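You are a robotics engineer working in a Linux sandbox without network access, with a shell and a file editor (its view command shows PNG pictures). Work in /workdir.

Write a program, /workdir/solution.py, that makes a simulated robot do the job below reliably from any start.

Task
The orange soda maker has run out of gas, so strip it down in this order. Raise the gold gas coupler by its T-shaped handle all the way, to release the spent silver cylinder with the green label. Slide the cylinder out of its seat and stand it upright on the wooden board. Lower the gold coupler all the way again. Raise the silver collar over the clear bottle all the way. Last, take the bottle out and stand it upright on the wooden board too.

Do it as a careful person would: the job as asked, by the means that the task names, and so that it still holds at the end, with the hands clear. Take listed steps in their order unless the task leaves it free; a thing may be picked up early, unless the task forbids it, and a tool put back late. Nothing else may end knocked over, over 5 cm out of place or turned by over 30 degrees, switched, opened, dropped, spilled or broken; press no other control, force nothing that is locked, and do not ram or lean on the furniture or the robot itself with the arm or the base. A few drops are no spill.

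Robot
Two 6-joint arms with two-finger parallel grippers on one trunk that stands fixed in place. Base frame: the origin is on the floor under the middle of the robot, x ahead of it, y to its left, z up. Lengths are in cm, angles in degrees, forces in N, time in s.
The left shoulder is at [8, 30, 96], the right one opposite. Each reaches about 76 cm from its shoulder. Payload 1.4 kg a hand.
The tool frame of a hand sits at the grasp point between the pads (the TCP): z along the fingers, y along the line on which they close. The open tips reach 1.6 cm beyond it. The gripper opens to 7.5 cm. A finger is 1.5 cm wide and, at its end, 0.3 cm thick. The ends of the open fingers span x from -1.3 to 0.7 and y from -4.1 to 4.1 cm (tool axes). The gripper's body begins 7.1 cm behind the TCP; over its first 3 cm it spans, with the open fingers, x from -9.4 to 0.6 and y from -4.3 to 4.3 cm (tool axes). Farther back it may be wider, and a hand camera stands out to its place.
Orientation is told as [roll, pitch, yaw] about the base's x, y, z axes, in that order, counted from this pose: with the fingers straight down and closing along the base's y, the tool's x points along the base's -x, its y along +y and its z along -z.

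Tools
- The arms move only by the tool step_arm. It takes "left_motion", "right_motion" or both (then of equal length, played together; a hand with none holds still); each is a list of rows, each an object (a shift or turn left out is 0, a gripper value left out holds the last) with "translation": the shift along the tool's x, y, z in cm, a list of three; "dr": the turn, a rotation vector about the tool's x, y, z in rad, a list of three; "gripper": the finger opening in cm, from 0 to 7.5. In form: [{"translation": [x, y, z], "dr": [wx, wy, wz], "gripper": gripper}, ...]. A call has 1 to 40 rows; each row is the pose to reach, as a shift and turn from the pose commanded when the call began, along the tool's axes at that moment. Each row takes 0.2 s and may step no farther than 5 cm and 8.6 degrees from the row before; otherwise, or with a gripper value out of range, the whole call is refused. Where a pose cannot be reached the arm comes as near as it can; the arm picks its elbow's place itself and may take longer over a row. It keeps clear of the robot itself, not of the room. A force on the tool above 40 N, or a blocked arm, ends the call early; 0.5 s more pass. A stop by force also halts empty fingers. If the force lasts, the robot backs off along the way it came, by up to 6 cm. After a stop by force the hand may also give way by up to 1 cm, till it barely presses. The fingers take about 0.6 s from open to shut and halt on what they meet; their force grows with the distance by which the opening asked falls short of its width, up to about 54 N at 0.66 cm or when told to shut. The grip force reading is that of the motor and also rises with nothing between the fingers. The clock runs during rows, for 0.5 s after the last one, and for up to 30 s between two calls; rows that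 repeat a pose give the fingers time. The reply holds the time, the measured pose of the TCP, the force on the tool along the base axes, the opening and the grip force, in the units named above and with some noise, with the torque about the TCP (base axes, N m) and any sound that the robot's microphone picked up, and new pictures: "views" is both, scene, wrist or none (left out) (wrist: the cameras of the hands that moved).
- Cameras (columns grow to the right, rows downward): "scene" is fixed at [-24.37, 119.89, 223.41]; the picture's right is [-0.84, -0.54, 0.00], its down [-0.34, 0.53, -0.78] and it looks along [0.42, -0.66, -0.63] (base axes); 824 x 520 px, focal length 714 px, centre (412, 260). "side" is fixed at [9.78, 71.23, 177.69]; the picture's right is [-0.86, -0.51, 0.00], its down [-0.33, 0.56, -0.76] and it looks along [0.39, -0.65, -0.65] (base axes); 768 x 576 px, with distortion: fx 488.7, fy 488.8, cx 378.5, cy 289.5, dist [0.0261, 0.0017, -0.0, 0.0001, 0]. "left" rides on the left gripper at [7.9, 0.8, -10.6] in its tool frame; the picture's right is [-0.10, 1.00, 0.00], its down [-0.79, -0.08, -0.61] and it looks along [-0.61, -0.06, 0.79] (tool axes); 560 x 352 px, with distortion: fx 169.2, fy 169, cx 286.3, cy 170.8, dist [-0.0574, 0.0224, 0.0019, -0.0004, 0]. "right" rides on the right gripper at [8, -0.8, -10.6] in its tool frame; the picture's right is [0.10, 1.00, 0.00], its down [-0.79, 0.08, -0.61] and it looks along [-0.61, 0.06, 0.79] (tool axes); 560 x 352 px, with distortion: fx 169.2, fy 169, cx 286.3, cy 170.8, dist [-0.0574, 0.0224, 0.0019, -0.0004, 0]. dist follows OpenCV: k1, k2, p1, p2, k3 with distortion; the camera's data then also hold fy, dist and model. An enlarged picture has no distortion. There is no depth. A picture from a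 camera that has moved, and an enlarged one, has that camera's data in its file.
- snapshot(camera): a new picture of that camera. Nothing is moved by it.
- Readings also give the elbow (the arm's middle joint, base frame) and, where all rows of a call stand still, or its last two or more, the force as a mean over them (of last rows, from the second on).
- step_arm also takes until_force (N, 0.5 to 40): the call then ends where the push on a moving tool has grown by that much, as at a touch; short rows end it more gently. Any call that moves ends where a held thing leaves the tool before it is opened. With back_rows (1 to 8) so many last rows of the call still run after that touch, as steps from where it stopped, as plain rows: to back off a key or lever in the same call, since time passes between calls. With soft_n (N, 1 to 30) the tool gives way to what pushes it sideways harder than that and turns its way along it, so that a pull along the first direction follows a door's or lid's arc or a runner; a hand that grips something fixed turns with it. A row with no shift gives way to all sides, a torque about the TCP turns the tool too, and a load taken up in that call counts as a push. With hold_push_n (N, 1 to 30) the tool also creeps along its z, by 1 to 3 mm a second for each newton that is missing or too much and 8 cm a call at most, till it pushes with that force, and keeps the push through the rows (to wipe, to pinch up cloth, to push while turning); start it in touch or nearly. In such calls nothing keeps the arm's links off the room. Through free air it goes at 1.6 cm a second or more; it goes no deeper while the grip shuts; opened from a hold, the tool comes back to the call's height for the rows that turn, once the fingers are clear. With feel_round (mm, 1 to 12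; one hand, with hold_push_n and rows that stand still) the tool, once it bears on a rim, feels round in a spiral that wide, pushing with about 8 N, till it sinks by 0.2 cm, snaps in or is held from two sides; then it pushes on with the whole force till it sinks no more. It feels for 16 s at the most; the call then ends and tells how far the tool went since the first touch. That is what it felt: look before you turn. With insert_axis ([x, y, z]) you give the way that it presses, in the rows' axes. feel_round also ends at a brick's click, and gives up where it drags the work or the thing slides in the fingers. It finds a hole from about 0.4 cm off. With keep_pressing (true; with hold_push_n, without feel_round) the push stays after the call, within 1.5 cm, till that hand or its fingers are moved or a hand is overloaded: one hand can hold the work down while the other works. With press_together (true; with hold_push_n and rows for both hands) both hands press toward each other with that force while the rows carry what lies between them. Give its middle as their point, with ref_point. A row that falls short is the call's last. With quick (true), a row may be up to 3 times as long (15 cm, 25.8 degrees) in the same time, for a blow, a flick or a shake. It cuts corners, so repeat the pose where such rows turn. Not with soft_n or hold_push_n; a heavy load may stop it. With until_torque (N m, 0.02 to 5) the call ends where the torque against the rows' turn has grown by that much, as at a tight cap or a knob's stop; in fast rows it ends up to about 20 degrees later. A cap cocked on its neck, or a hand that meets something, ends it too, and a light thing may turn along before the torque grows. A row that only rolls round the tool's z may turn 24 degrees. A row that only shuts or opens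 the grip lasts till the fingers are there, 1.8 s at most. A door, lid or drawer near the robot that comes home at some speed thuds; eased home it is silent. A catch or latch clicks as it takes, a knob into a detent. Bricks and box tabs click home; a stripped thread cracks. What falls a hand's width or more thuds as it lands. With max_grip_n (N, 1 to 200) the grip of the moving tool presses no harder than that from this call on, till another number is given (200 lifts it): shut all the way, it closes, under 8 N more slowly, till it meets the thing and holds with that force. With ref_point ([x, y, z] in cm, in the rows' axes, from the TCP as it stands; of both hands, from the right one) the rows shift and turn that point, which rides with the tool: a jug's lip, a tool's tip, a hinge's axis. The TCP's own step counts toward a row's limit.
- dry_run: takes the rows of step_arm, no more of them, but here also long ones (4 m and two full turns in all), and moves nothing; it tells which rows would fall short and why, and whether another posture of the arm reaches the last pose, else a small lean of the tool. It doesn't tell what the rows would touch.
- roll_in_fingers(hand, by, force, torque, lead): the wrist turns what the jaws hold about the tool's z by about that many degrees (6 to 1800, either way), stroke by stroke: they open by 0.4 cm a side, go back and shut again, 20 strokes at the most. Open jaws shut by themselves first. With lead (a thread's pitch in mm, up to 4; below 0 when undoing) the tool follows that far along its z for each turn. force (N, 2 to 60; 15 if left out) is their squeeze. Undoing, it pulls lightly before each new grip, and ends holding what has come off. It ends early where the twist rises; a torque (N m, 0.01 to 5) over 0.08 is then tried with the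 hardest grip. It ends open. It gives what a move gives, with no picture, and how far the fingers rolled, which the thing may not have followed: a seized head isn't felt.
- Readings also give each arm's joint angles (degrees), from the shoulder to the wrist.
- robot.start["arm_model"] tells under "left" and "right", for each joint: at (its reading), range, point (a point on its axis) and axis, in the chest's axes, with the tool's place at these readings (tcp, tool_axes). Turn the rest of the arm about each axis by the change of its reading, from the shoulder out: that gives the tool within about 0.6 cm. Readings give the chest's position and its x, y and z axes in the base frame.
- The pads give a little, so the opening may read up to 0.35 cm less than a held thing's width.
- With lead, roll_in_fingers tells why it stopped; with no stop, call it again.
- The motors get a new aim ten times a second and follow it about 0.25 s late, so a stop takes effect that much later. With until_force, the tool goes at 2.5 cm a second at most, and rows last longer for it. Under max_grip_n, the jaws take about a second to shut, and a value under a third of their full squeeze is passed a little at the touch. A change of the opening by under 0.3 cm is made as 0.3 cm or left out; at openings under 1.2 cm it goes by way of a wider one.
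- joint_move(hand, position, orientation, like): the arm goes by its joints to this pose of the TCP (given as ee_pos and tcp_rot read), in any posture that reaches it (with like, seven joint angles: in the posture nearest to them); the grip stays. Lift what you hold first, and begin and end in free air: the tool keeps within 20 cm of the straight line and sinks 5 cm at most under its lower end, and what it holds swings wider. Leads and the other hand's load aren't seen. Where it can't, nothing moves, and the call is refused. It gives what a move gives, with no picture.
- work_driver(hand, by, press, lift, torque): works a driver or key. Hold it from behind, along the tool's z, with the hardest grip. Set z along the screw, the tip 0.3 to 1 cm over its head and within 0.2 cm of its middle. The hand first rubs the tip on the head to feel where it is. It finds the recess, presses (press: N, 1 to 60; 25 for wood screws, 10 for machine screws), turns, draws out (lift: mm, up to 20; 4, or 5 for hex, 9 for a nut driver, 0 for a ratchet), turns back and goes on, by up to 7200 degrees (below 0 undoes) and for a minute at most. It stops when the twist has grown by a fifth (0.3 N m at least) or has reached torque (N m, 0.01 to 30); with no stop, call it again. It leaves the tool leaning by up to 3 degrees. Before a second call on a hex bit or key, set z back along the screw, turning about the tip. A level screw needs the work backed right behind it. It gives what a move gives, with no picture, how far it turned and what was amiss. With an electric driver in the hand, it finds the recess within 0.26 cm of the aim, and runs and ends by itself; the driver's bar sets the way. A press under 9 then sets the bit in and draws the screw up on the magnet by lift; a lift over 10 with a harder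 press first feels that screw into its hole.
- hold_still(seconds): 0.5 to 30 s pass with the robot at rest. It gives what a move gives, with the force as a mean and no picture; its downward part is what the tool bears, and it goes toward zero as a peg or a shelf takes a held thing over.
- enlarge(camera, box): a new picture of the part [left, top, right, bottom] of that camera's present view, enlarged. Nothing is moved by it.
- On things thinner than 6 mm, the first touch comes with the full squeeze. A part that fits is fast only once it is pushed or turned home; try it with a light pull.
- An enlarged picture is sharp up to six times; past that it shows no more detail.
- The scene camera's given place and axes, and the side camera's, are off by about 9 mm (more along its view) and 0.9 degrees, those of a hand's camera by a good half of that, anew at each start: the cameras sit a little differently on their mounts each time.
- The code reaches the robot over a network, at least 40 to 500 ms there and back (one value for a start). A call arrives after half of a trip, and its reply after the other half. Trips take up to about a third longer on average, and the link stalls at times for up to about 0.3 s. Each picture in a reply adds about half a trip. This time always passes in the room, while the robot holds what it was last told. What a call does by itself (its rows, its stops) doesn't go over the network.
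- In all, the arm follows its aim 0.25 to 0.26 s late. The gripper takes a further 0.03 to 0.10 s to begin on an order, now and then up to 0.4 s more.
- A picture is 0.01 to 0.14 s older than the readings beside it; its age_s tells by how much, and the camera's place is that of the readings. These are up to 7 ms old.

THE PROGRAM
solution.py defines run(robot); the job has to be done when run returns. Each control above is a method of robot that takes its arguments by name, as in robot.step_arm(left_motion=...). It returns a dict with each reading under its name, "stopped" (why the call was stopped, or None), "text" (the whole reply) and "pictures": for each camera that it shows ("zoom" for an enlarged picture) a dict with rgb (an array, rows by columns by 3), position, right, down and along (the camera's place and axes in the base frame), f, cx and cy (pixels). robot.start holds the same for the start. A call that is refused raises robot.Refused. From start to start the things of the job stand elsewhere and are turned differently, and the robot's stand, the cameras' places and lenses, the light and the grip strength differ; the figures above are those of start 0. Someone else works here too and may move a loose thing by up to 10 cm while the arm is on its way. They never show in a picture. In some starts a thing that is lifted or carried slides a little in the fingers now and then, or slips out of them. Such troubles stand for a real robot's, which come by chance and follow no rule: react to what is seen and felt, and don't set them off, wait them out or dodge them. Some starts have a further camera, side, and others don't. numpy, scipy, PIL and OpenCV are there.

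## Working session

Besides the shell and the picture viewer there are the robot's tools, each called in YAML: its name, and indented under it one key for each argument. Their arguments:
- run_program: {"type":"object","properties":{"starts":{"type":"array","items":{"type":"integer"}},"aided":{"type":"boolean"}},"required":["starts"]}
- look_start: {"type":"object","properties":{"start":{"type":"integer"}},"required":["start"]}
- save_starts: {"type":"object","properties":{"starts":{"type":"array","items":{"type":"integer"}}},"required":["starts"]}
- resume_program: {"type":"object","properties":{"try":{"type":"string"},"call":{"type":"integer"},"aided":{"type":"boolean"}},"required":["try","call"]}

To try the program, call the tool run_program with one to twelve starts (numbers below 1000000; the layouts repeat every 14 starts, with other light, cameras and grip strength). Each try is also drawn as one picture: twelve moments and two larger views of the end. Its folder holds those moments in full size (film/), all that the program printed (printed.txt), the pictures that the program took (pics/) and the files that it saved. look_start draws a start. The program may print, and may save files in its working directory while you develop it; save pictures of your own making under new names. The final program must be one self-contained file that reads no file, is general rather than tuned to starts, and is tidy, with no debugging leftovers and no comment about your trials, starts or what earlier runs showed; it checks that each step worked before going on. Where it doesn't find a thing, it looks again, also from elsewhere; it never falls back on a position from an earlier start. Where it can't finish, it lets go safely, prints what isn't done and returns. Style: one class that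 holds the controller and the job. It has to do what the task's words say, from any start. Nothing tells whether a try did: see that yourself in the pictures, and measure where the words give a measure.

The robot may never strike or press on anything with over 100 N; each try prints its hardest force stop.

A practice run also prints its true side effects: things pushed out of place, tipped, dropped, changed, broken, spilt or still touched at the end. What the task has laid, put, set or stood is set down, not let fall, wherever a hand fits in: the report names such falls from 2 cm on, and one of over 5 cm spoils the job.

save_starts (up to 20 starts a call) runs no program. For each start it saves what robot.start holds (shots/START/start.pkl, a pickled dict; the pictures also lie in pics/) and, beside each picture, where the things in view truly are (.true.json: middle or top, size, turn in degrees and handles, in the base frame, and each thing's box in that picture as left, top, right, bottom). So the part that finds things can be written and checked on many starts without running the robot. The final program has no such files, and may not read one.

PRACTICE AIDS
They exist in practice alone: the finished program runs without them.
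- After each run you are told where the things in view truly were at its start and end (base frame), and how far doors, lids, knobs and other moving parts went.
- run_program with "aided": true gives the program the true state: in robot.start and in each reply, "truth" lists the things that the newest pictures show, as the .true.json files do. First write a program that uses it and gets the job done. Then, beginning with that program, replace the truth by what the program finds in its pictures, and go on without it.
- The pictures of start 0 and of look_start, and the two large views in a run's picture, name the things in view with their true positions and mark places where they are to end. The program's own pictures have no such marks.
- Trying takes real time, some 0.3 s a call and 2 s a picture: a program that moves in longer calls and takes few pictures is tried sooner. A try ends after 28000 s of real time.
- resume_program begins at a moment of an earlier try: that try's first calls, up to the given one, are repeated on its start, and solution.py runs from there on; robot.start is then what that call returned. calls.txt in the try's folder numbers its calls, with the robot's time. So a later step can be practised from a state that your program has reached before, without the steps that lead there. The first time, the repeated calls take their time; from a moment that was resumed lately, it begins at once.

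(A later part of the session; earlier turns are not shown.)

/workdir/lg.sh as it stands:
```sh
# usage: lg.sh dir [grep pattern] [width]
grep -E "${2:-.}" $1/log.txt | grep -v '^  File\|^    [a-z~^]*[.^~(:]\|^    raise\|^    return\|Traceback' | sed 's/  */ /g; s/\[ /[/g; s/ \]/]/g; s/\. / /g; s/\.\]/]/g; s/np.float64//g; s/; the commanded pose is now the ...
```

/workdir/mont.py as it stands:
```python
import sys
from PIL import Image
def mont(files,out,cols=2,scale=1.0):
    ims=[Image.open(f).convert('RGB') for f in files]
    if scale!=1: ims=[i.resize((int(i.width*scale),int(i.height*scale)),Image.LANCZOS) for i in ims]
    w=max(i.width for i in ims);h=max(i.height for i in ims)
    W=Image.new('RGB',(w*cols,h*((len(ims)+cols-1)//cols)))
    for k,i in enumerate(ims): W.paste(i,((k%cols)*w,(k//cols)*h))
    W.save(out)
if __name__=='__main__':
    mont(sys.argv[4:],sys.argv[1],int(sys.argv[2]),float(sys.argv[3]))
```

run_program:
  starts: [17,18,19,20,23,24,26,27,28,29,30,31]
  aided: true

```text
start 17: the program ran to its end; ended at 409 s after 220 calls; force stops 0; side effects: none; picture: runs/028_start17/film.png
truly, at the start (base frame, cm): gas coupler middle [60.7, -17.5, 121.3], slid to -0.0 (shut 0.0, open 5.2); gas cylinder middle [63.0, -17.5, 106.2], turned 180.0 degrees; wooden board middle [62.1, 24.8, 92.1], turned -180.0 degrees; soda maker collar middle [63.0, -1.6, 116.6], slid to 4.5 (shut 0.0, open 4.5); soda bottle middle [63.0, -2.8, 103.8], turned 180.0 degrees; dish cloth middle [58.2, -53.2, 91.1], its own corners [[48.8, -43.4, 91.1], [48.3, -62.1, 91.1], [67.1, -62.7, 91.1], [67.6, -44.1, 91.1]], 100% lying open; candle drawer middle [70.4, -42.0, 76.9], slid to 0.0 (shut 0.0, open 41.0); ice drawer middle [73.0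, -43.0, 95.5], slid to 0.0 (shut 0.0, open 14.0); ice button middle [67.5, -37.0, 113.0], slid to -0.0 (shut 0.0, open 0.2); soda maker middle [63.0, -9.0, 109.5], turned 180.0 degrees; cutlery drawer middle [70.7, 23.0, 77.1], slid to 0.0 (shut 0.0, open 41.0); milk jug middle [65.3, 52.1, 96.0], turned -80.0 degrees
truly, at the end (base frame, cm): gas coupler middle [60.6, -15.8, 121.3], slid to -0.0 (shut 0.0, open 5.2); gas cylinder middle [67.5, 30.7, 106.8], turned -156.0 degrees; wooden board middle [62.1, 24.8, 92.1], turned -180.0 degrees; soda maker collar middle [62.7, 0.1, 121.1], slid to 0.01 (shut 0.0, open 4.5); soda bottle middle [55.6, 18.8, 104.4], turned 178.0 degrees
truly, parts that move: gas coupler slides from 0 (shut) to 52 (open) mm: -0 at the start, -0 to 52 on the way, -0 at the end; soda maker collar slides from 0 (shut) to 45 (open) mm: 45 at the start, -0 to 45 on the way, 0.1 at the end; candle drawer slides from 0 (shut) to 410 (open) mm: 0 at the start, 0 to 0 on the way, 0 at the end; ice drawer slides from 0 (shut) to 140 (open) mm: 0 at the start, 0 to 0 on the way, 0 at the end; ice button slides from 0 (shut) to 2 (open) mm: -0 at the start, -0 to -0 on the way, -0 at the end; cutlery drawer slides from 0 (shut) to 410 (open) mm: 0 at the start, 0 to 0 on the way, 0 at the end; fizz button slides from 0 (shut) to 2 (open) mm: -0 at the start, -0 to -0 on the way, -0 at the end
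Setback: stopped in row 11 (left hand): the held thing left the tool; the commanded pose is now the measured one
The soda maker is stripped down.

start 18: the program ran to its end; ended at 366 s after 194 calls; force stops 1, the hardest at 40 N; side effects: none; picture: runs/028_start18/film.png
truly, at the start (base frame, cm): gas coupler middle [65.7, -12.5, 121.3], slid to -0.0 (shut 0.0, open 5.2); gas cylinder middle [68.0, -12.5, 106.2], turned 180.0 degrees; wooden board middle [67.7, 29.8, 92.1], turned 179.0 degrees; soda maker collar middle [68.0, 3.4, 116.6], slid to 4.5 (shut 0.0, open 4.5); soda bottle middle [68.0, 2.2, 103.8], turned 180.0 degrees; dish cloth middle [63.2, -48.2, 91.1], its own corners [[53.8, -38.4, 91.1], [53.3, -57.1, 91.1], [72.1, -57.7, 91.1], [72.6, -39.1, 91.1]], 100% lying open; cutlery drawer middle [75.7, 28.0, 77.1], slid to 0.0 (shut 0.0, open 41.0); candle drawer middle [75.4, -37.0, 76.9], slid to 0.0 (shut 0.0, open 41.0); ice drawer middle [78.0, -38.0, 95.5], slid to 0.0 (shut 0.0, open 14.0); ice button middle [72.5, -32.0, 113.0], slid to -0.0 (shut 0.0, open 0.2); milk jug middle [70.3, 57.1, 96.0], turned -80.0 degrees; soda maker middle [68.0, -4.0, 109.5], turned 180.0 degrees
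truly, at the end (base frame, cm): gas coupler middle [66.0, -11.7, 121.3], slid to -0.0 (shut 0.0, open 5.2); gas cylinder middle [69.2, 35.4, 106.8], turned -156.0 degrees; wooden board middle [67.7, 29.8, 92.1], turned 179.0 degrees; soda maker collar middle [68.3, 4.2, 121.1], slid to 0.01 (shut 0.0, open 4.5); soda bottle middle [59.1, 23.7, 104.4], turned -179.0 degrees
truly, parts that move: gas coupler slides from 0 (shut) to 52 (open) mm: -0 at the start, -0 to 52 on the way, -0 at the end; soda maker collar slides from 0 (shut) to 45 (open) mm: 45 at the start, -0 to 45 on the way, 0.1 at the end; cutlery drawer slides from 0 (shut) to 410 (open) mm: 0 at the start, 0 to 0 on the way, 0 at the end; candle drawer slides from 0 (shut) to 410 (open) mm: 0 at the start, 0 to 0 on the way, 0 at the end; ice drawer slides from 0 (shut) to 140 (open) mm: 0 at the start, 0 to 0 on the way, 0 at the end; ice button slides from 0 (shut) to 2 (open) mm: -0 at the start, -0 to -0 on the way, -0 at the end; fizz button slides from 0 (shut) to 2 (open) mm: -0 at the start, -0 to -0 on the way, -0 at the end; froth button slides from 0 (shut) to 2 (open) mm: -0 at the start, -0 to -0 on the way, -0 at the end
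The soda maker is stripped down.

start 19: the program ran to its end; ended at 401 s after 204 calls; force stops 0; side effects: none; picture: runs/028_start19/film.png
truly, at the start (base frame, cm): gas coupler middle [60.7, -12.5, 121.3], slid to -0.0 (shut 0.0, open 5.2); gas cylinder middle [63.0, -12.5, 106.2], turned 180.0 degrees; wooden board middle [63.3, 30.1, 92.1], turned 87.0 degrees; soda maker collar middle [63.0, 3.4, 116.6], slid to 4.5 (shut 0.0, open 4.5); soda bottle middle [63.0, 2.2, 103.8], turned 180.0 degrees; dish cloth middle [58.2, -48.2, 91.1], its own corners [[48.8, -38.4, 91.1], [48.3, -57.1, 91.1], [67.1, -57.7, 91.1], [67.6, -39.1, 91.1]], 100% lying open; cutlery drawer middle [70.7, 28.0, 77.1], slid to 0.0 (shut 0.0, open 41.0); candle drawer middle [70.4, -37.0, 76.9], slid to 0.0 (shut 0.0, open 41.0); ice drawer middle [73.0, -38.0, 95.5], slid to 0.0 (shut 0.0, open 14.0); ice button middle [67.5, -32.0, 113.0], slid to -0.0 (shut 0.0, open 0.2); milk jug middle [65.3, 57.1, 96.0], turned -80.0 degrees; wrapping drawer middle [70.7, 28.0, 61.2], slid to 0.0 (shut 0.0, open 41.0); soda maker middle [63.0, -4.0, 109.5], turned 180.0 degrees; ice maker middle [84.0, -38.0, 104.5], turned -90.0 degrees
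truly, at the end (base frame, cm): gas coupler middle [60.7, -12.2, 121.3], slid to -0.0 (shut 0.0, open 5.2); gas cylinder middle [68.9, 35.2, 106.8], turned -161.0 degrees; wooden board middle [63.3, 30.1, 92.1], turned 87.0 degrees; soda maker collar middle [63.4, 3.7, 121.1], slid to 0.01 (shut 0.0, open 4.5); soda bottle middle [56.7, 21.4, 104.4], turned -176.0 degrees
truly, parts that move: gas coupler slides from 0 (shut) to 52 (open) mm: -0 at the start, -0 to 52 on the way, -0 at the end; soda maker collar slides from 0 (shut) to 45 (open) mm: 45 at the start, -0 to 45 on the way, 0.1 at the end; cutlery drawer slides from 0 (shut) to 410 (open) mm: 0 at the start, 0 to 0 on the way, 0 at the end; candle drawer slides from 0 (shut) to 410 (open) mm: 0 at the start, 0 to 0 on the way, 0 at the end; ice drawer slides from 0 (shut) to 140 (open) mm: 0 at the start, 0 to 0 on the way, 0 at the end; ice button slides from 0 (shut) to 2 (open) mm: -0 at the start, -0 to -0 on the way, -0 at the end; wrapping drawer slides from 0 (shut) to 410 (open) mm: 0 at the start, 0 to 0 on the way, 0 at the end; fizz button slides from 0 (shut) to 2 (open) mm: -0 at the start, -0 to -0 on the way, -0 at the end
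Setback: the right hand's camera does not see the machine where it was
The soda maker is stripped down.

start 20: the program ran to its end; ended at 395 s after 200 calls; force stops 0; side effects: none; picture: runs/028_start20/film.png
truly, at the start (base frame, cm): gas coupler middle [60.7, -17.5, 121.3], slid to -0.0 (shut 0.0, open 5.2); gas cylinder middle [63.0, -17.5, 106.2], turned 180.0 degrees; wooden board middle [61.6, 24.7, 92.1], turned -177.0 degrees; soda maker collar middle [63.0, -1.6, 116.6], slid to 4.5 (shut 0.0, open 4.5); soda bottle middle [63.0, -2.8, 103.8], turned 180.0 degrees; dish cloth middle [58.2, -53.2, 91.1], its own corners [[48.8, -43.4, 91.1], [48.3, -62.1, 91.1], [67.1, -62.7, 91.1], [67.6, -44.1, 91.1]], 100% lying open; candle drawer middle [70.4, -42.0, 76.9], slid to 0.0 (shut 0.0, open 41.0); ice drawer middle [73.0, -43.0, 95.5], slid to 0.0 (shut 0.0, open 14.0); ice button middle [67.5, -37.0, 113.0], slid to -0.0 (shut 0.0, open 0.2); soda maker middle [63.0, -9.0, 109.5], turned 180.0 degrees; milk jug middle [65.3, 52.1, 96.0], turned -80.0 degrees; cutlery drawer middle [70.7, 23.0, 77.1], slid to 0.0 (shut 0.0, open 41.0)
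truly, at the end (base frame, cm): gas coupler middle [60.9, -16.6, 121.3], slid to -0.0 (shut 0.0, open 5.2); gas cylinder middle [67.3, 30.9, 106.8], turned -152.0 degrees; wooden board middle [61.6, 24.7, 92.1], turned -177.0 degrees; soda maker collar middle [62.7, -0.6, 121.1], slid to 0.01 (shut 0.0, open 4.5); soda bottle middle [55.4, 18.3, 104.4], turned 177.0 degrees
truly, parts that move: gas coupler slides from 0 (shut) to 52 (open) mm: -0 at the start, -0 to 52 on the way, -0 at the end; soda maker collar slides from 0 (shut) to 45 (open) mm: 45 at the start, 0 to 45 on the way, 0.1 at the end; candle drawer slides from 0 (shut) to 410 (open) mm: 0 at the start, 0 to 0 on the way, 0 at the end; ice drawer slides from 0 (shut) to 140 (open) mm: 0 at the start, 0 to 0 on the way, 0 at the end; ice button slides from 0 (shut) to 2 (open) mm: -0 at the start, -0 to -0 on the way, -0 at the end; cutlery drawer slides from 0 (shut) to 410 (open) mm: 0 at the start, 0 to 0 on the way, 0 at the end; fizz button slides from 0 (shut) to 2 (open) mm: -0 at the start, -0 to -0 on the way, -0 at the end; froth button slides from 0 (shut) to 2 (open) mm: -0 at the start, -0 to -0 on the way, -0 at the end
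The soda maker is stripped down.

start 23: the program ran to its end; ended at 433 s after 197 calls; force stops 0; side effects: none; picture: runs/028_start23/film.png
truly, at the start (base frame, cm): gas coupler middle [50.7, -17.5, 121.3], slid to -0.0 (shut 0.0, open 5.2); gas cylinder middle [53.0, -17.5, 106.2], turned 180.0 degrees; wooden board middle [52.9, 25.5, 92.1], turned 89.0 degrees; soda maker collar middle [53.0, -1.6, 116.6], slid to 4.5 (shut 0.0, open 4.5); soda bottle middle [53.0, -2.8, 103.8], turned 180.0 degrees; dish cloth middle [48.2, -53.2, 91.1], its own corners [[38.8, -43.4, 91.1], [38.3, -62.1, 91.1], [57.1, -62.7, 91.1], [57.6, -44.1, 91.1]], 100% lying open; cutlery drawer middle [60.7, 23.0, 77.1], slid to 0.0 (shut 0.0, open 41.0); candle drawer middle [60.4, -42.0, 76.9], slid to 0.0 (shut 0.0, open 41.0); milk jug middle [55.3, 52.1, 96.0], turned -80.0 degrees; ice drawer middle [63.0, -43.0, 95.5], slid to 0.0 (shut 0.0, open 14.0); ice button middle [57.5, -37.0, 113.0], slid to -0.0 (shut 0.0, open 0.2); soda maker middle [53.0, -9.0, 109.5], turned 180.0 degrees; wrapping drawer middle [60.7, 23.0, 61.2], slid to 0.0 (shut 0.0, open 41.0); ice maker middle [74.0, -43.0, 104.5], turned -90.0 degrees
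truly, at the end (base frame, cm): gas coupler middle [50.9, -17.1, 121.3], slid to -0.0 (shut 0.0, open 5.2); gas cylinder middle [58.7, 30.4, 106.8], turned -146.0 degrees; wooden board middle [52.9, 25.5, 92.1], turned 89.0 degrees; soda maker collar middle [53.5, -1.2, 121.1], slid to 0.01 (shut 0.0, open 4.5); soda bottle middle [46.5, 16.2, 104.4], turned 171.0 degrees; dish cloth middle [48.2, -53.2, 91.1], its own corners [[38.8, -43.4, 91.1], [38.3, -62.1, 91.1], [57.1, -62.7, 91.1], [57.6, -44.1, 91.1]], 100% lying open; milk jug middle [55.3, 52.1, 96.0], turned -80.0 degrees
truly, parts that move: gas coupler slides from 0 (shut) to 52 (open) mm: -0 at the start, -0 to 52 on the way, -0 at the end; soda maker collar slides from 0 (shut) to 45 (open) mm: 45 at the start, -0 to 45 on the way, 0.1 at the end; cutlery drawer slides from 0 (shut) to 410 (open) mm: 0 at the start, 0 to 0 on the way, 0 at the end; candle drawer slides from 0 (shut) to 410 (open) mm: 0 at the start, 0 to 0 on the way, 0 at the end; ice drawer slides from 0 (shut) to 140 (open) mm: 0 at the start, 0 to 0 on the way, 0 at the end; ice button slides from 0 (shut) to 2 (open) mm: -0 at the start, -0 to -0 on the way, -0 at the end; wrapping drawer slides from 0 (shut) to 410 (open) mm: 0 at the start, 0 to 0 on the way, 0 at the end; fizz button slides from 0 (shut) to 2 (open) mm: -0 at the start, -0 to -0 on the way, -0 at the end
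The soda maker is stripped down.

start 24: the program ran to its end; ended at 418 s after 220 calls; force stops 1, the hardest at 40 N; side effects: none; picture: runs/028_start24/film.png
truly, at the start (base frame, cm): gas coupler middle [65.7, -12.5, 121.3], slid to -0.0 (shut 0.0, open 5.2); gas cylinder middle [68.0, -12.5, 106.2], turned 180.0 degrees; wooden board middle [64.1, 28.2, 92.1], turned -88.0 degrees; soda maker collar middle [68.0, 3.4, 116.6], slid to 4.5 (shut 0.0, open 4.5); soda bottle middle [68.0, 2.2, 103.8], turned 180.0 degrees; dish cloth middle [63.2, -48.2, 91.1], its own corners [[53.8, -38.4, 91.1], [53.3, -57.1, 91.1], [72.1, -57.7, 91.1], [72.6, -39.1, 91.1]], 100% lying open; cutlery drawer middle [75.7, 28.0, 77.1], slid to 0.0 (shut 0.0, open 41.0); candle drawer middle [75.4, -37.0, 76.9], slid to 0.0 (shut 0.0, open 41.0); ice drawer middle [78.0, -38.0, 95.5], slid to 0.0 (shut 0.0, open 14.0); ice button middle [72.5, -32.0, 113.0], slid to -0.0 (shut 0.0, open 0.2); milk jug middle [70.3, 57.1, 96.0], turned -80.0 degrees; soda maker middle [68.0, -4.0, 109.5], turned 180.0 degrees
truly, at the end (base frame, cm): gas coupler middle [65.8, -12.5, 121.3], slid to -0.0 (shut 0.0, open 5.2); gas cylinder middle [68.2, 33.6, 106.8], turned -161.0 degrees; wooden board middle [64.1, 28.2, 92.1], turned -88.0 degrees; soda maker collar middle [68.7, 3.3, 121.1], slid to 0.02 (shut 0.0, open 4.5); soda bottle middle [62.2, 19.4, 104.4], turned 177.0 degrees
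truly, parts that move: gas coupler slides from 0 (shut) to 52 (open) mm: -0 at the start, -0 to 52 on the way, -0 at the end; soda maker collar slides from 0 (shut) to 45 (open) mm: 45 at the start, 0 to 45 on the way, 0.2 at the end; cutlery drawer slides from 0 (shut) to 410 (open) mm: 0 at the start, 0 to 0 on the way, 0 at the end; candle drawer slides from 0 (shut) to 410 (open) mm: 0 at the start, 0 to 0 on the way, 0 at the end; ice drawer slides from 0 (shut) to 140 (open) mm: 0 at the start, 0 to 0 on the way, 0 at the end; ice button slides from 0 (shut) to 2 (open) mm: -0 at the start, -0 to -0 on the way, -0 at the end; fizz button slides from 0 (shut) to 2 (open) mm: -0 at the start, -0 to -0 on the way, -0 at the end; froth button slides from 0 (shut) to 2 (open) mm: -0 at the start, -0 to -0 on the way, -0 at the end
Setback: stopped in row 1 (left hand): the held thing left the tool; the commanded pose is now the measured one
The soda maker is stripped down.

start 26: the program ran to its end; ended at 372 s after 187 calls; force stops 0; side effects: none; picture: runs/028_start26/film.png
truly, at the start (base frame, cm): gas coupler middle [60.7, -17.5, 121.3], slid to -0.0 (shut 0.0, open 5.2); gas cylinder middle [63.0, -17.5, 106.2], turned 180.0 degrees; wooden board middle [61.4, 26.2, 92.1], turned 90.0 degrees; soda maker collar middle [63.0, -1.6, 116.6], slid to 4.5 (shut 0.0, open 4.5); soda bottle middle [63.0, -2.8, 103.8], turned 180.0 degrees; dish cloth middle [58.2, -53.2, 91.1], its own corners [[48.8, -43.4, 91.1], [48.3, -62.1, 91.1], [67.1, -62.7, 91.1], [67.6, -44.1, 91.1]], 100% lying open; cutlery drawer middle [70.7, 23.0, 77.1], slid to 0.0 (shut 0.0, open 41.0); candle drawer middle [70.4, -42.0, 76.9], slid to 0.0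 (shut 0.0, open 41.0); milk jug middle [65.3, 52.1, 96.0], turned -80.0 degrees; ice drawer middle [73.0, -43.0, 95.5], slid to 0.0 (shut 0.0, open 14.0); ice button middle [67.5, -37.0, 113.0], slid to -0.0 (shut 0.0, open 0.2); soda maker middle [63.0, -9.0, 109.5], turned 180.0 degrees; wrapping drawer middle [70.7, 23.0, 61.2], slid to 0.0 (shut 0.0, open 41.0)
truly, at the end (base frame, cm): gas coupler middle [61.7, -17.0, 121.3], slid to -0.0 (shut 0.0, open 5.2); gas cylinder middle [66.4, 31.0, 106.8], turned -150.0 degrees; wooden board middle [61.4, 26.2, 92.1], turned 89.0 degrees; soda maker collar middle [63.8, -1.1, 121.1], slid to 0.01 (shut 0.0, open 4.5); soda bottle middle [56.2, 16.1, 104.4], turned 175.0 degrees
truly, parts that move: gas coupler slides from 0 (shut) to 52 (open) mm: -0 at the start, -0 to 52 on the way, -0 at the end; soda maker collar slides from 0 (shut) to 45 (open) mm: 45 at the start, 0 to 45 on the way, 0.1 at the end; cutlery drawer slides from 0 (shut) to 410 (open) mm: 0 at the start, 0 to 0 on the way, 0 at the end; candle drawer slides from 0 (shut) to 410 (open) mm: 0 at the start, 0 to 0 on the way, 0 at the end; ice drawer slides from 0 (shut) to 140 (open) mm: 0 at the start, 0 to 0 on the way, 0 at the end; ice button slides from 0 (shut) to 2 (open) mm: -0 at the start, -0 to -0 on the way, -0 at the end; wrapping drawer slides from 0 (shut) to 410 (open) mm: 0 at the start, 0 to 0 on the way, 0 at the end; fizz button slides from 0 (shut) to 2 (open) mm: -0 at the start, -0 to -0 on the way, -0 at the end
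The soda maker is stripped down.

start 27: the program ran to its end; ended at 412 s after 196 calls; force stops 1, the hardest at 40 N; side effects: none; picture: runs/028_start27/film.png
truly, at the start (base frame, cm): gas coupler middle [60.7, -17.5, 121.3], slid to -0.0 (shut 0.0, open 5.2); gas cylinder middle [63.0, -17.5, 106.2], turned 180.0 degrees; wooden board middle [65.1, 24.5, 92.1], turned 99.0 degrees; soda maker collar middle [63.0, -1.6, 116.6], slid to 4.5 (shut 0.0, open 4.5); soda bottle middle [63.0, -2.8, 103.8], turned 180.0 degrees; dish cloth middle [58.2, -53.2, 91.1], its own corners [[48.8, -43.4, 91.1], [48.3, -62.1, 91.1], [67.1, -62.7, 91.1], [67.6, -44.1, 91.1]], 100% lying open; cutlery drawer middle [70.7, 23.0, 77.1], slid to 0.0 (shut 0.0, open 41.0); candle drawer middle [70.4, -42.0, 76.9], slid to 0.0 (shut 0.0, open 41.0); milk jug middle [65.3, 52.1, 96.0], turned -80.0 degrees; ice drawer middle [73.0, -43.0, 95.5], slid to 0.0 (shut 0.0, open 14.0); ice button middle [67.5, -37.0, 113.0], slid to -0.0 (shut 0.0, open 0.2); soda maker middle [63.0, -9.0, 109.5], turned 180.0 degrees; wrapping drawer middle [70.7, 23.0, 61.2], slid to 0.0 (shut 0.0, open 41.0)
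truly, at the end (base frame, cm): gas coupler middle [60.8, -16.7, 121.3], slid to -0.0 (shut 0.0, open 5.2); gas cylinder middle [65.8, 29.8, 106.8], turned -155.0 degrees; wooden board middle [65.1, 24.5, 92.1], turned 99.0 degrees; soda maker collar middle [63.5, -0.8, 121.1], slid to 0.01 (shut 0.0, open 4.5); soda bottle middle [59.7, 15.7, 104.4], turned 173.0 degrees
truly, parts that move: gas coupler slides from 0 (shut) to 52 (open) mm: -0 at the start, -0 to 52 on the way, -0 at the end; soda maker collar slides from 0 (shut) to 45 (open) mm: 45 at the start, -0 to 45 on the way, 0.1 at the end; cutlery drawer slides from 0 (shut) to 410 (open) mm: 0 at the start, 0 to 0 on the way, 0 at the end; candle drawer slides from 0 (shut) to 410 (open) mm: 0 at the start, 0 to 0 on the way, 0 at the end; ice drawer slides from 0 (shut) to 140 (open) mm: 0 at the start, 0 to 0 on the way, 0 at the end; ice button slides from 0 (shut) to 2 (open) mm: -0 at the start, -0 to -0 on the way, -0 at the end; wrapping drawer slides from 0 (shut) to 410 (open) mm: 0 at the start, 0 to 0 on the way, 0 at the end; fizz button slides from 0 (shut) to 2 (open) mm: -0 at the start, -0 to -0 on the way, -0 at the end
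The soda maker is stripped down.

start 28: the program ran to its end; ended at 361 s after 191 calls; force stops 0; side effects: none; picture: runs/028_start28/film.png
truly, at the start (base frame, cm): gas coupler middle [60.7, -12.5, 121.3], slid to -0.0 (shut 0.0, open 5.2); gas cylinder middle [63.0, -12.5, 106.2], turned 180.0 degrees; wooden board middle [61.5, 29.6, 92.1], turned 94.0 degrees; soda maker collar middle [63.0, 3.4, 116.6], slid to 4.5 (shut 0.0, open 4.5); soda bottle middle [63.0, 2.2, 103.8], turned 180.0 degrees; dish cloth middle [58.2, -48.2, 91.1], its own corners [[48.8, -38.4, 91.1], [48.3, -57.1, 91.1], [67.1, -57.7, 91.1], [67.6, -39.1, 91.1]], 100% lying open; cutlery drawer middle [70.7, 28.0, 77.1], slid to 0.0 (shut 0.0, open 41.0); candle drawer middle [70.4, -37.0, 76.9], slid to 0.0 (shut 0.0, open 41.0); ice drawer middle [73.0, -38.0, 95.5], slid to 0.0 (shut 0.0, open 14.0); ice button middle [67.5, -32.0, 113.0], slid to -0.0 (shut 0.0, open 0.2); milk jug middle [65.3, 57.1, 96.0], turned -80.0 degrees; soda maker middle [63.0, -4.0, 109.5], turned 180.0 degrees; wrapping drawer middle [70.7, 28.0, 61.2], slid to 0.0 (shut 0.0, open 41.0); ice maker middle [84.0, -38.0, 104.5], turned -90.0 degrees
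truly, at the end (base frame, cm): gas coupler middle [61.3, -12.0, 121.3], slid to -0.0 (shut 0.0, open 5.2); gas cylinder middle [66.5, 34.6, 106.8], turned -156.0 degrees; wooden board middle [61.5, 29.6, 92.1], turned 94.0 degrees; soda maker collar middle [64.0, 3.9, 121.1], slid to 0.02 (shut 0.0, open 4.5); soda bottle middle [57.8, 21.7, 104.4], turned -179.0 degrees
truly, parts that move: gas coupler slides from 0 (shut) to 52 (open) mm: -0 at the start, -0 to 52 on the way, -0 at the end; soda maker collar slides from 0 (shut) to 45 (open) mm: 45 at the start, 0 to 45 on the way, 0.2 at the end; cutlery drawer slides from 0 (shut) to 410 (open) mm: 0 at the start, 0 to 0 on the way, 0 at the end; candle drawer slides from 0 (shut) to 410 (open) mm: 0 at the start, 0 to 0 on the way, 0 at the end; ice drawer slides from 0 (shut) to 140 (open) mm: 0 at the start, 0 to 0 on the way, 0 at the end; ice button slides from 0 (shut) to 2 (open) mm: -0 at the start, -0 to -0 on the way, -0 at the end; wrapping drawer slides from 0 (shut) to 410 (open) mm: 0 at the start, 0 to 0 on the way, 0 at the end; fizz button slides from 0 (shut) to 2 (open) mm: -0 at the start, -0 to -0 on the way, -0 at the end
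The soda maker is stripped down.

start 29: the program ran to its end; ended at 540 s after 261 calls; force stops 0; side effects: none; picture: runs/028_start29/film.png
truly, at the start (base frame, cm): gas coupler middle [55.7, -17.5, 121.3], slid to -0.0 (shut 0.0, open 5.2); gas cylinder middle [58.0, -17.5, 106.2], turned 180.0 degrees; wooden board middle [56.6, 26.9, 92.1], turned 179.0 degrees; soda maker collar middle [58.0, -1.6, 116.6], slid to 4.5 (shut 0.0, open 4.5); soda bottle middle [58.0, -2.8, 103.8], turned 180.0 degrees; dish cloth middle [53.2, -53.2, 91.1], its own corners [[43.8, -43.4, 91.1], [43.3, -62.1, 91.1], [62.1, -62.7, 91.1], [62.6, -44.1, 91.1]], 100% lying open; cutlery drawer middle [65.7, 23.0, 77.1], slid to 0.0 (shut 0.0, open 41.0); candle drawer middle [65.4, -42.0, 76.9], slid to 0.0 (shut 0.0, open 41.0); ice drawer middle [68.0, -43.0, 95.5], slid to 0.0 (shut 0.0, open 14.0); soda maker middle [58.0, -9.0, 109.5], turned 180.0 degrees; ice button middle [62.5, -37.0, 113.0], slid to -0.0 (shut 0.0, open 0.2); milk jug middle [60.3, 52.1, 96.0], turned -80.0 degrees; wrapping drawer middle [65.7, 23.0, 61.2], slid to 0.0 (shut 0.0, open 41.0)
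truly, at the end (base frame, cm): gas coupler middle [55.6, -17.5, 121.3], slid to -0.0 (shut 0.0, open 5.2); gas cylinder middle [67.4, 30.2, 106.8], turned -148.0 degrees; wooden board middle [56.6, 26.9, 92.1], turned 179.0 degrees; soda maker collar middle [58.0, -1.5, 121.1], slid to 0.01 (shut 0.0, open 4.5); soda bottle middle [51.0, 20.5, 104.4], turned 175.0 degrees; dish cloth middle [53.2, -53.2, 91.1], its own corners [[43.8, -43.4, 91.1], [43.3, -62.1, 91.1], [62.1, -62.7, 91.1], [62.6, -44.1, 91.1]], 100% lying open
truly, parts that move: gas coupler slides from 0 (shut) to 52 (open) mm: -0 at the start, -0 to 52 on the way, -0 at the end; soda maker collar slides from 0 (shut) to 45 (open) mm: 45 at the start, 0 to 45 on the way, 0.1 at the end; cutlery drawer slides from 0 (shut) to 410 (open) mm: 0 at the start, 0 to 0 on the way, 0 at the end; candle drawer slides from 0 (shut) to 410 (open) mm: 0 at the start, 0 to 0 on the way, 0 at the end; ice drawer slides from 0 (shut) to 140 (open) mm: 0 at the start, 0 to 0 on the way, 0 at the end; ice button slides from 0 (shut) to 2 (open) mm: -0 at the start, -0 to -0 on the way, -0 at the end; wrapping drawer slides from 0 (shut) to 410 (open) mm: 0 at the start, 0 to 0 on the way, 0 at the end; fizz button slides from 0 (shut) to 2 (open) mm: -0 at the start, -0 to -0 on the way, -0 at the end
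Setback: the cylinder does not stand where it was
Setback: stopped in row 9 (left hand): the held thing left the tool; the commanded pose is now the measured one
The soda maker is stripped down.

start 30: the program ran to its end; ended at 367 s after 192 calls; force stops 0; side effects: none; picture: runs/028_start30/film.png
truly, at the start (base frame, cm): gas coupler middle [60.7, -17.5, 121.3], slid to -0.0 (shut 0.0, open 5.2); gas cylinder middle [63.0, -17.5, 106.2], turned 180.0 degrees; wooden board middle [63.0, 23.4, 92.1], turned 2.0 degrees; soda maker collar middle [63.0, -1.6, 116.6], slid to 4.5 (shut 0.0, open 4.5); soda bottle middle [63.0, -2.8, 103.8], turned 180.0 degrees; dish cloth middle [58.2, -53.2, 91.1], its own corners [[48.8, -43.4, 91.1], [48.3, -62.1, 91.1], [67.1, -62.7, 91.1], [67.6, -44.1, 91.1]], 100% lying open; candle drawer middle [70.4, -42.0, 76.9], slid to 0.0 (shut 0.0, open 41.0); ice drawer middle [73.0, -43.0, 95.5], slid to 0.0 (shut 0.0, open 14.0); ice button middle [67.5, -37.0, 113.0], slid to -0.0 (shut 0.0, open 0.2); soda maker middle [63.0, -9.0, 109.5], turned 180.0 degrees; cutlery drawer middle [70.7, 23.0, 77.1], slid to 0.0 (shut 0.0, open 41.0); milk jug middle [65.3, 52.1, 96.0], turned -80.0 degrees
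truly, at the end (base frame, cm): gas coupler middle [60.9, -17.4, 121.3], slid to -0.0 (shut 0.0, open 5.2); gas cylinder middle [68.1, 28.8, 106.8], turned -155.0 degrees; wooden board middle [63.0, 23.4, 92.1], turned 1.0 degrees; soda maker collar middle [63.8, -1.5, 121.1], slid to 0.01 (shut 0.0, open 4.5); soda bottle middle [57.8, 17.2, 104.4], turned 176.0 degrees
truly, parts that move: gas coupler slides from 0 (shut) to 52 (open) mm: -0 at the start, -0 to 52 on the way, -0 at the end; soda maker collar slides from 0 (shut) to 45 (open) mm: 45 at the start, 0 to 45 on the way, 0.1 at the end; candle drawer slides from 0 (shut) to 410 (open) mm: 0 at the start, 0 to 0 on the way, 0 at the end; ice drawer slides from 0 (shut) to 140 (open) mm: 0 at the start, 0 to 0 on the way, 0 at the end; ice button slides from 0 (shut) to 2 (open) mm: -0 at the start, -0 to -0 on the way, -0 at the end; cutlery drawer slides from 0 (shut) to 410 (open) mm: 0 at the start, 0 to 0 on the way, 0 at the end; fizz button slides from 0 (shut) to 2 (open) mm: -0 at the start, -0 to -0 on the way, -0 at the end; froth button slides from 0 (shut) to 2 (open) mm: -0 at the start, -0 to -0 on the way, -0 at the end
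The soda maker is stripped down.

start 31: the program ran to its end; ended at 379 s after 198 calls; force stops 0; side effects: none; picture: runs/028_start31/film.png
truly, at the start (base frame, cm): gas coupler middle [60.7, -17.5, 121.3], slid to -0.0 (shut 0.0, open 5.2); gas cylinder middle [63.0, -17.5, 106.2], turned 180.0 degrees; wooden board middle [62.1, 24.8, 92.1], turned -180.0 degrees; soda maker collar middle [63.0, -1.6, 116.6], slid to 4.5 (shut 0.0, open 4.5); soda bottle middle [63.0, -2.8, 103.8], turned 180.0 degrees; dish cloth middle [58.2, -53.2, 91.1], its own corners [[48.8, -43.4, 91.1], [48.3, -62.1, 91.1], [67.1, -62.7, 91.1], [67.6, -44.1, 91.1]], 100% lying open; candle drawer middle [70.4, -42.0, 76.9], slid to 0.0 (shut 0.0, open 41.0); ice drawer middle [73.0, -43.0, 95.5], slid to 0.0 (shut 0.0, open 14.0); ice button middle [67.5, -37.0, 113.0], slid to -0.0 (shut 0.0, open 0.2); soda maker middle [63.0, -9.0, 109.5], turned 180.0 degrees; cutlery drawer middle [70.7, 23.0, 77.1], slid to 0.0 (shut 0.0, open 41.0); milk jug middle [65.3, 52.1, 96.0], turned -80.0 degrees
truly, at the end (base frame, cm): gas coupler middle [61.6, -16.7, 121.3], slid to -0.0 (shut 0.0, open 5.2); gas cylinder middle [67.9, 30.5, 106.8], turned -149.0 degrees; wooden board middle [62.1, 24.8, 92.1], turned -180.0 degrees; soda maker collar middle [62.7, -0.6, 121.1], slid to 0.01 (shut 0.0, open 4.5); soda bottle middle [54.4, 18.7, 104.4], turned 176.0 degrees
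truly, parts that move: gas coupler slides from 0 (shut) to 52 (open) mm: -0 at the start, -0 to 52 on the way, -0 at the end; soda maker collar slides from 0 (shut) to 45 (open) mm: 45 at the start, -0 to 45 on the way, 0.1 at the end; candle drawer slides from 0 (shut) to 410 (open) mm: 0 at the start, 0 to 0 on the way, 0 at the end; ice drawer slides from 0 (shut) to 140 (open) mm: 0 at the start, 0 to 0 on the way, 0 at the end; ice button slides from 0 (shut) to 2 (open) mm: -0 at the start, -0 to -0 on the way, -0 at the end; cutlery drawer slides from 0 (shut) to 410 (open) mm: 0 at the start, 0 to 0 on the way, 0 at the end; fizz button slides from 0 (shut) to 2 (open) mm: -0 at the start, -0 to -0 on the way, -0 at the end; froth button slides from 0 (shut) to 2 (open) mm: -0 at the start, -0 to -0 on the way, -0 at the end
The soda maker is stripped down.
```

```bash
cd /workdir && python3 rep.py runs/028*
```

```text
028_start17 2camR 21N w12.8/2.1 rel[-11.3,6.9,-0.] SETBACK(stand_cylinder stopped in row 11 (left hand): ) rel[3.3,40.2,2.2] 21N 27N w12.8/2.3 rel[-6.7,26.2,2.2] | moved [-0.2  1.7] yaw 1 | low ['153:0.43', '148:0.48', '049:0.52'] | touch []
028_start18 2camO 21N w12.9/2.1 rel[-11.4,6.9,-0.] rel[0.1,40.2,2.2] 21N 24N w12.9/2.6 rel[-9.2,26.9,2.2] | moved [0.3 0.8] yaw 0 | low ['046:0.51', '127:0.56', '052:0.59'] | touch []
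028_start19 2camO 24N w12.5/2.1 rel[-11.6,7.2,-0.] rel[4.2,40.2,2.2] 24N SETBACK(move_slider the right hand's camera does not s) 18N w12.5/2.3 rel[-7.4,25.,2.2] | moved [0.2 0.2] yaw -2 | low ['132:0.35', '142:0.49', '144:0.51'] | touch []
028_start20 2camL 18N w12.9/2.1 rel[-11.3,6.8,-0.] rel[3.1,40.5,2.2] 18N 27N w12.9/2.3 rel[-6.6,26.5,2.2] | moved [-0.1  1. ] yaw 2 | low ['135:0.50', '124:0.53', '104:0.54'] | touch []
028_start23 2camR 24N w12.7/2.1 rel[-11.,6.4,-0.] rel[5.3,39.7,2.2] 24N 27N w12.7/2.0 rel[-7.3,24.7,2.2] | moved [0.4 0.4] yaw -1 | low ['190:0.47', '131:0.51', '129:0.53'] | touch []
028_start24 2camO 27N w12.9/2.1 rel[-11.4,7.2,-0.] rel[-1.4,39.,2.2] 27N 21N SETBACK(stand_bottle stopped in row 1 (left hand): the) w12.9/2.5 rel[-7.,23.3,2.2] | moved [ 0.4 -0.1] yaw -2 | low ['136:0.55', '131:0.56', '206:0.56'] | touch []
028_start26 2camL 21N w12.9/2.1 rel[-11.,6.9,-0.] rel[2.3,40.6,2.2] 21N cyl q0.66 e0.3 15N w12.9/2.3 rel[-7.3,24.7,2.2] | moved [0.9 0.5] yaw 1 | low ['126:0.53', '128:0.53', '076:0.55'] | touch []
028_start27 2camL 24N w12.8/2.1 rel[-11.,6.6,-0.] rel[0.8,39.5,2.2] 24N 24N w12.8/2.6 rel[-4.,23.9,2.2] | moved [0.3 0.7] yaw -1 | low ['103:0.53', '120:0.54', '047:0.57'] | touch []
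028_start28 2camO 21N w12.6/2.1 rel[-10.9,6.5,-0.] rel[3.,39.1,2.2] 21N 18N w12.6/2.4 rel[-6.4,25.1,2.2] | moved [0.8 0.5] yaw -1 | low ['119:0.54', '045:0.55', '020:0.58'] | touch []
028_start29 2camL 27N w12.4/2.1 rel[-11.1,6.9,-0.] rel[8.5,40.3,2.2] cyl q0.66 e0.7 cyl q0.64 e3.1 cyl q0.53 e2.0 cyl q0.76 e3.6 27N cyl q0.65 e0.2 cyl q0.64 e2.5 cyl q0.52 e1.3 cyl q0.59 e10.5 cyl q0.66 e1.4 24N cyl q0.65 e0.4 cyl q0.67 e7.7 SETBACK(stand_cylinder the cylinder does not stand whe) cyl q0.65 e0.6 cyl q0.58 e7.9 cyl q0.48 e2.1 cyl q0.73 e3.1 SETBACK(stand_bottle stopped in row 9 (left hand): the) cyl q0.64 e0.4 cyl q0.68 e3.6 w12.4/2.2 rel[-7.,29.5,2.2] cyl q0.64 e0.6 cyl q0.63 e3.4 cyl q0.35 e2.8 cyl q0.74 e3.1 | moved [0. 0.] yaw 0 | low ['191:0.38', '182:0.45', '103:0.56'] | touch []
028_start30 2camO 21N w12.6/2.1 rel[-11.1,6.9,-0.] rel[4.1,38.7,2.2] 21N 15N w12.6/2.6 rel[-6.6,25.9,2.2] | moved [0.5 0.1] yaw -2 | low ['132:0.52', '108:0.53', '023:0.55'] | touch []
028_start31 2camL 21N w13.1/2.1 rel[-11.2,7.,-0.] rel[4.4,40.3,2.2] 21N 30N w13.1/2.5 rel[-7.,27.4,2.2] | moved [0.3 0.9] yaw 4 | low ['126:0.48', '046:0.53', '123:0.53'] | touch []
```

```bash
cd /workdir && for s in 17 24 29; do grep -A5 'held thing left' runs/028_start$s/log.txt | grep -E '^[0-9]+ ' | head -3 | sed 's/  */ /g; s/\[ /[/g; s/; the commanded.*one//; s/cp [-0-9.]* col [-0-9.]*//' | cut -c1-220; echo; done; sh lg.sh runs/028_start19 'fit1(2[4-9]|3[0-9]|4[0-4])'; sh lg.sh runs/028_start17 'fit1(4[4-9]|5[0-4])';  python3 mont.py a.png 2 0.7 runs/028_start19/fit12[6-9]*.jpg runs/028_start19/fit13[0-2]*.jpg runs/028_start17/fit148*.jpg runs/028_start17/fit153*.jpg; ls runs/028_start19/fit12[6-9]*.jpg runs/028_start19/fit13[0-2]*.jpg
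```

```text
94 170s l n39 [-13.6 7.8 28.1] [-61 -10 8] lag [18.2 32.1 -12.2] F[-2 1 -2] w0.00 !! stopped in row 11 (left hand): the held thing left the tool | m[62.8 -9.4]t0 y-2  cyl[-12.7 7.7 -0. ]t0 bot[-0.1 6.2 1.5]t0
95 171s l n1 [-13.6 7.8 28.1] [-62 -10 8] lag [0. 0.1 -0. ] F[-2 1 -1] w0.00 | m[62.8 -9.4]t0 y-2  cyl[-12.6 7.8 -0. ]t0 bot[-0.1 6.2 1.5]t0
96 172s l n1 [-13.6 7.8 28.1] [-62 -10 8] lag [0. 0.1 -0. ] F[-1 0 -2] w7.49 | m[62.8 -9.4]t0 y-2  cyl[-12.5 7.8 -0. ]t0 bot[-0.1 6.2 1.5]t0

187 362s l n3 [-4.2 8.6 25.6] [-10 -12 0] lag [-0.2 0.3 -0.2] F[-1 1 -2] w0.92 !! stopped in row 1 (left hand): the held thing left the tool | m[68.4 -4.1]t0 y-2  cyl[-1.5 37.7 2.2]t0 bot[-4.3 8.7 1.5]t0
188 363s l n1 [-4.2 8.7 25.6] [-10 -12 0] lag [-0. -0.1 0. ] F[0 0 0] w0.00 | m[68.4 -4.1]t0 y-2  cyl[-1.5 37.7 2.2]t0 bot[-4.3 8.7 1.5]t0
189 364s l n1 [-4.2 8.7 25.6] [-10 -12 0] lag [-0. -0.1 0. ] F[0 -1 0] w7.51 | m[68.4 -4.1]t0 y-2  cyl[-1.5 37.7 2.2]t0 bot[-4.3 8.7 1.5]t0

216 448s l n11 [-3.5 8.6 24.6] [-10 -13 -1] lag [-0.9 0.4 2. ] F[-1 1 -1] w0.00 !! stopped in row 9 (left hand): the held thing left the tool | m[58. -9.]t0 y0  cyl[9.3 39.2 2.2]t0 bot[-1.4 6.6 1.5]t0
217 449s l n1 [-3.5 8.6 24.6] [-10 -13 -1] lag [0. 0. 0.] F[0 0 0] w0.00 | m[58. -9.]t0 y0  cyl[9.3 39.2 2.2]t0 bot[-1.4 6.6 1.5]t0
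218 450s l n1 [-3.5 8.6 24.6] [-10 -13 -1] lag [0. 0. 0.] F[0 1 0] w7.48 | m[58. -9.]t0 y0  cyl[9.3 39.2 2.2]t0 bot[-1.4 6.6 1.5]t0

 fit124_45 share 0.82 moved [0.4 0.3 0] [0 0 0.6] 0.3s
 fit127_50 share 0.61 moved [-0.9 1 -0.2] [0 -0.3 -2] 0.2s
 fit130_51 share 0.54 moved [1.1 -0.5 0.9] [2 4.9 -1.4] 0.3s
 fit132_52 share 0.35 moved [-0.9 -0.6 0.2] [-1 -0.1 -0.1] 0.3s
 fit134_53 share 0.76 moved [0 -0 0] [0 0 -0] 0.3s
 fit135_54 share 0.80 moved [-0 0 0] [0 0 0.1] 0.3s
 fit139_59 share 0.61 moved [0 -0.1 -0.2] [0.4 -0.3 -0] 0.3s
 fit142_60 share 0.49 moved [0.5 -0.3 0.6] [1.6 2.5 -2.4] 0.2s
 fit144_61 share 0.51 moved [0.1 -0.8 -0.2] [0.8 0.8 0.1] 0.2s
 fit144_53 share 0.78 moved [0.3 0.3 0] [0 0 -0.2] 0.3s
 fit145_54 share 0.69 moved [0.3 0.3 0] [0 0 0.1] 0.3s
 fit148_59 share 0.48 moved [0.1 -0.2 1.3] [-1.2 1.4 0.9] 0.3s
 fit151_60 share 0.58 moved [0.7 0.5 0.1] [3.8 3.2 -3.9] 0.3s
 fit153_61 share 0.43 moved [-0.6 -1.1 -0.1] [-1.5 0.1 -0.2] 0.2s
runs/028_start19/fit127_50.jpg
runs/028_start19/fit130_51.jpg
runs/028_start19/fit132_52.jpg
```

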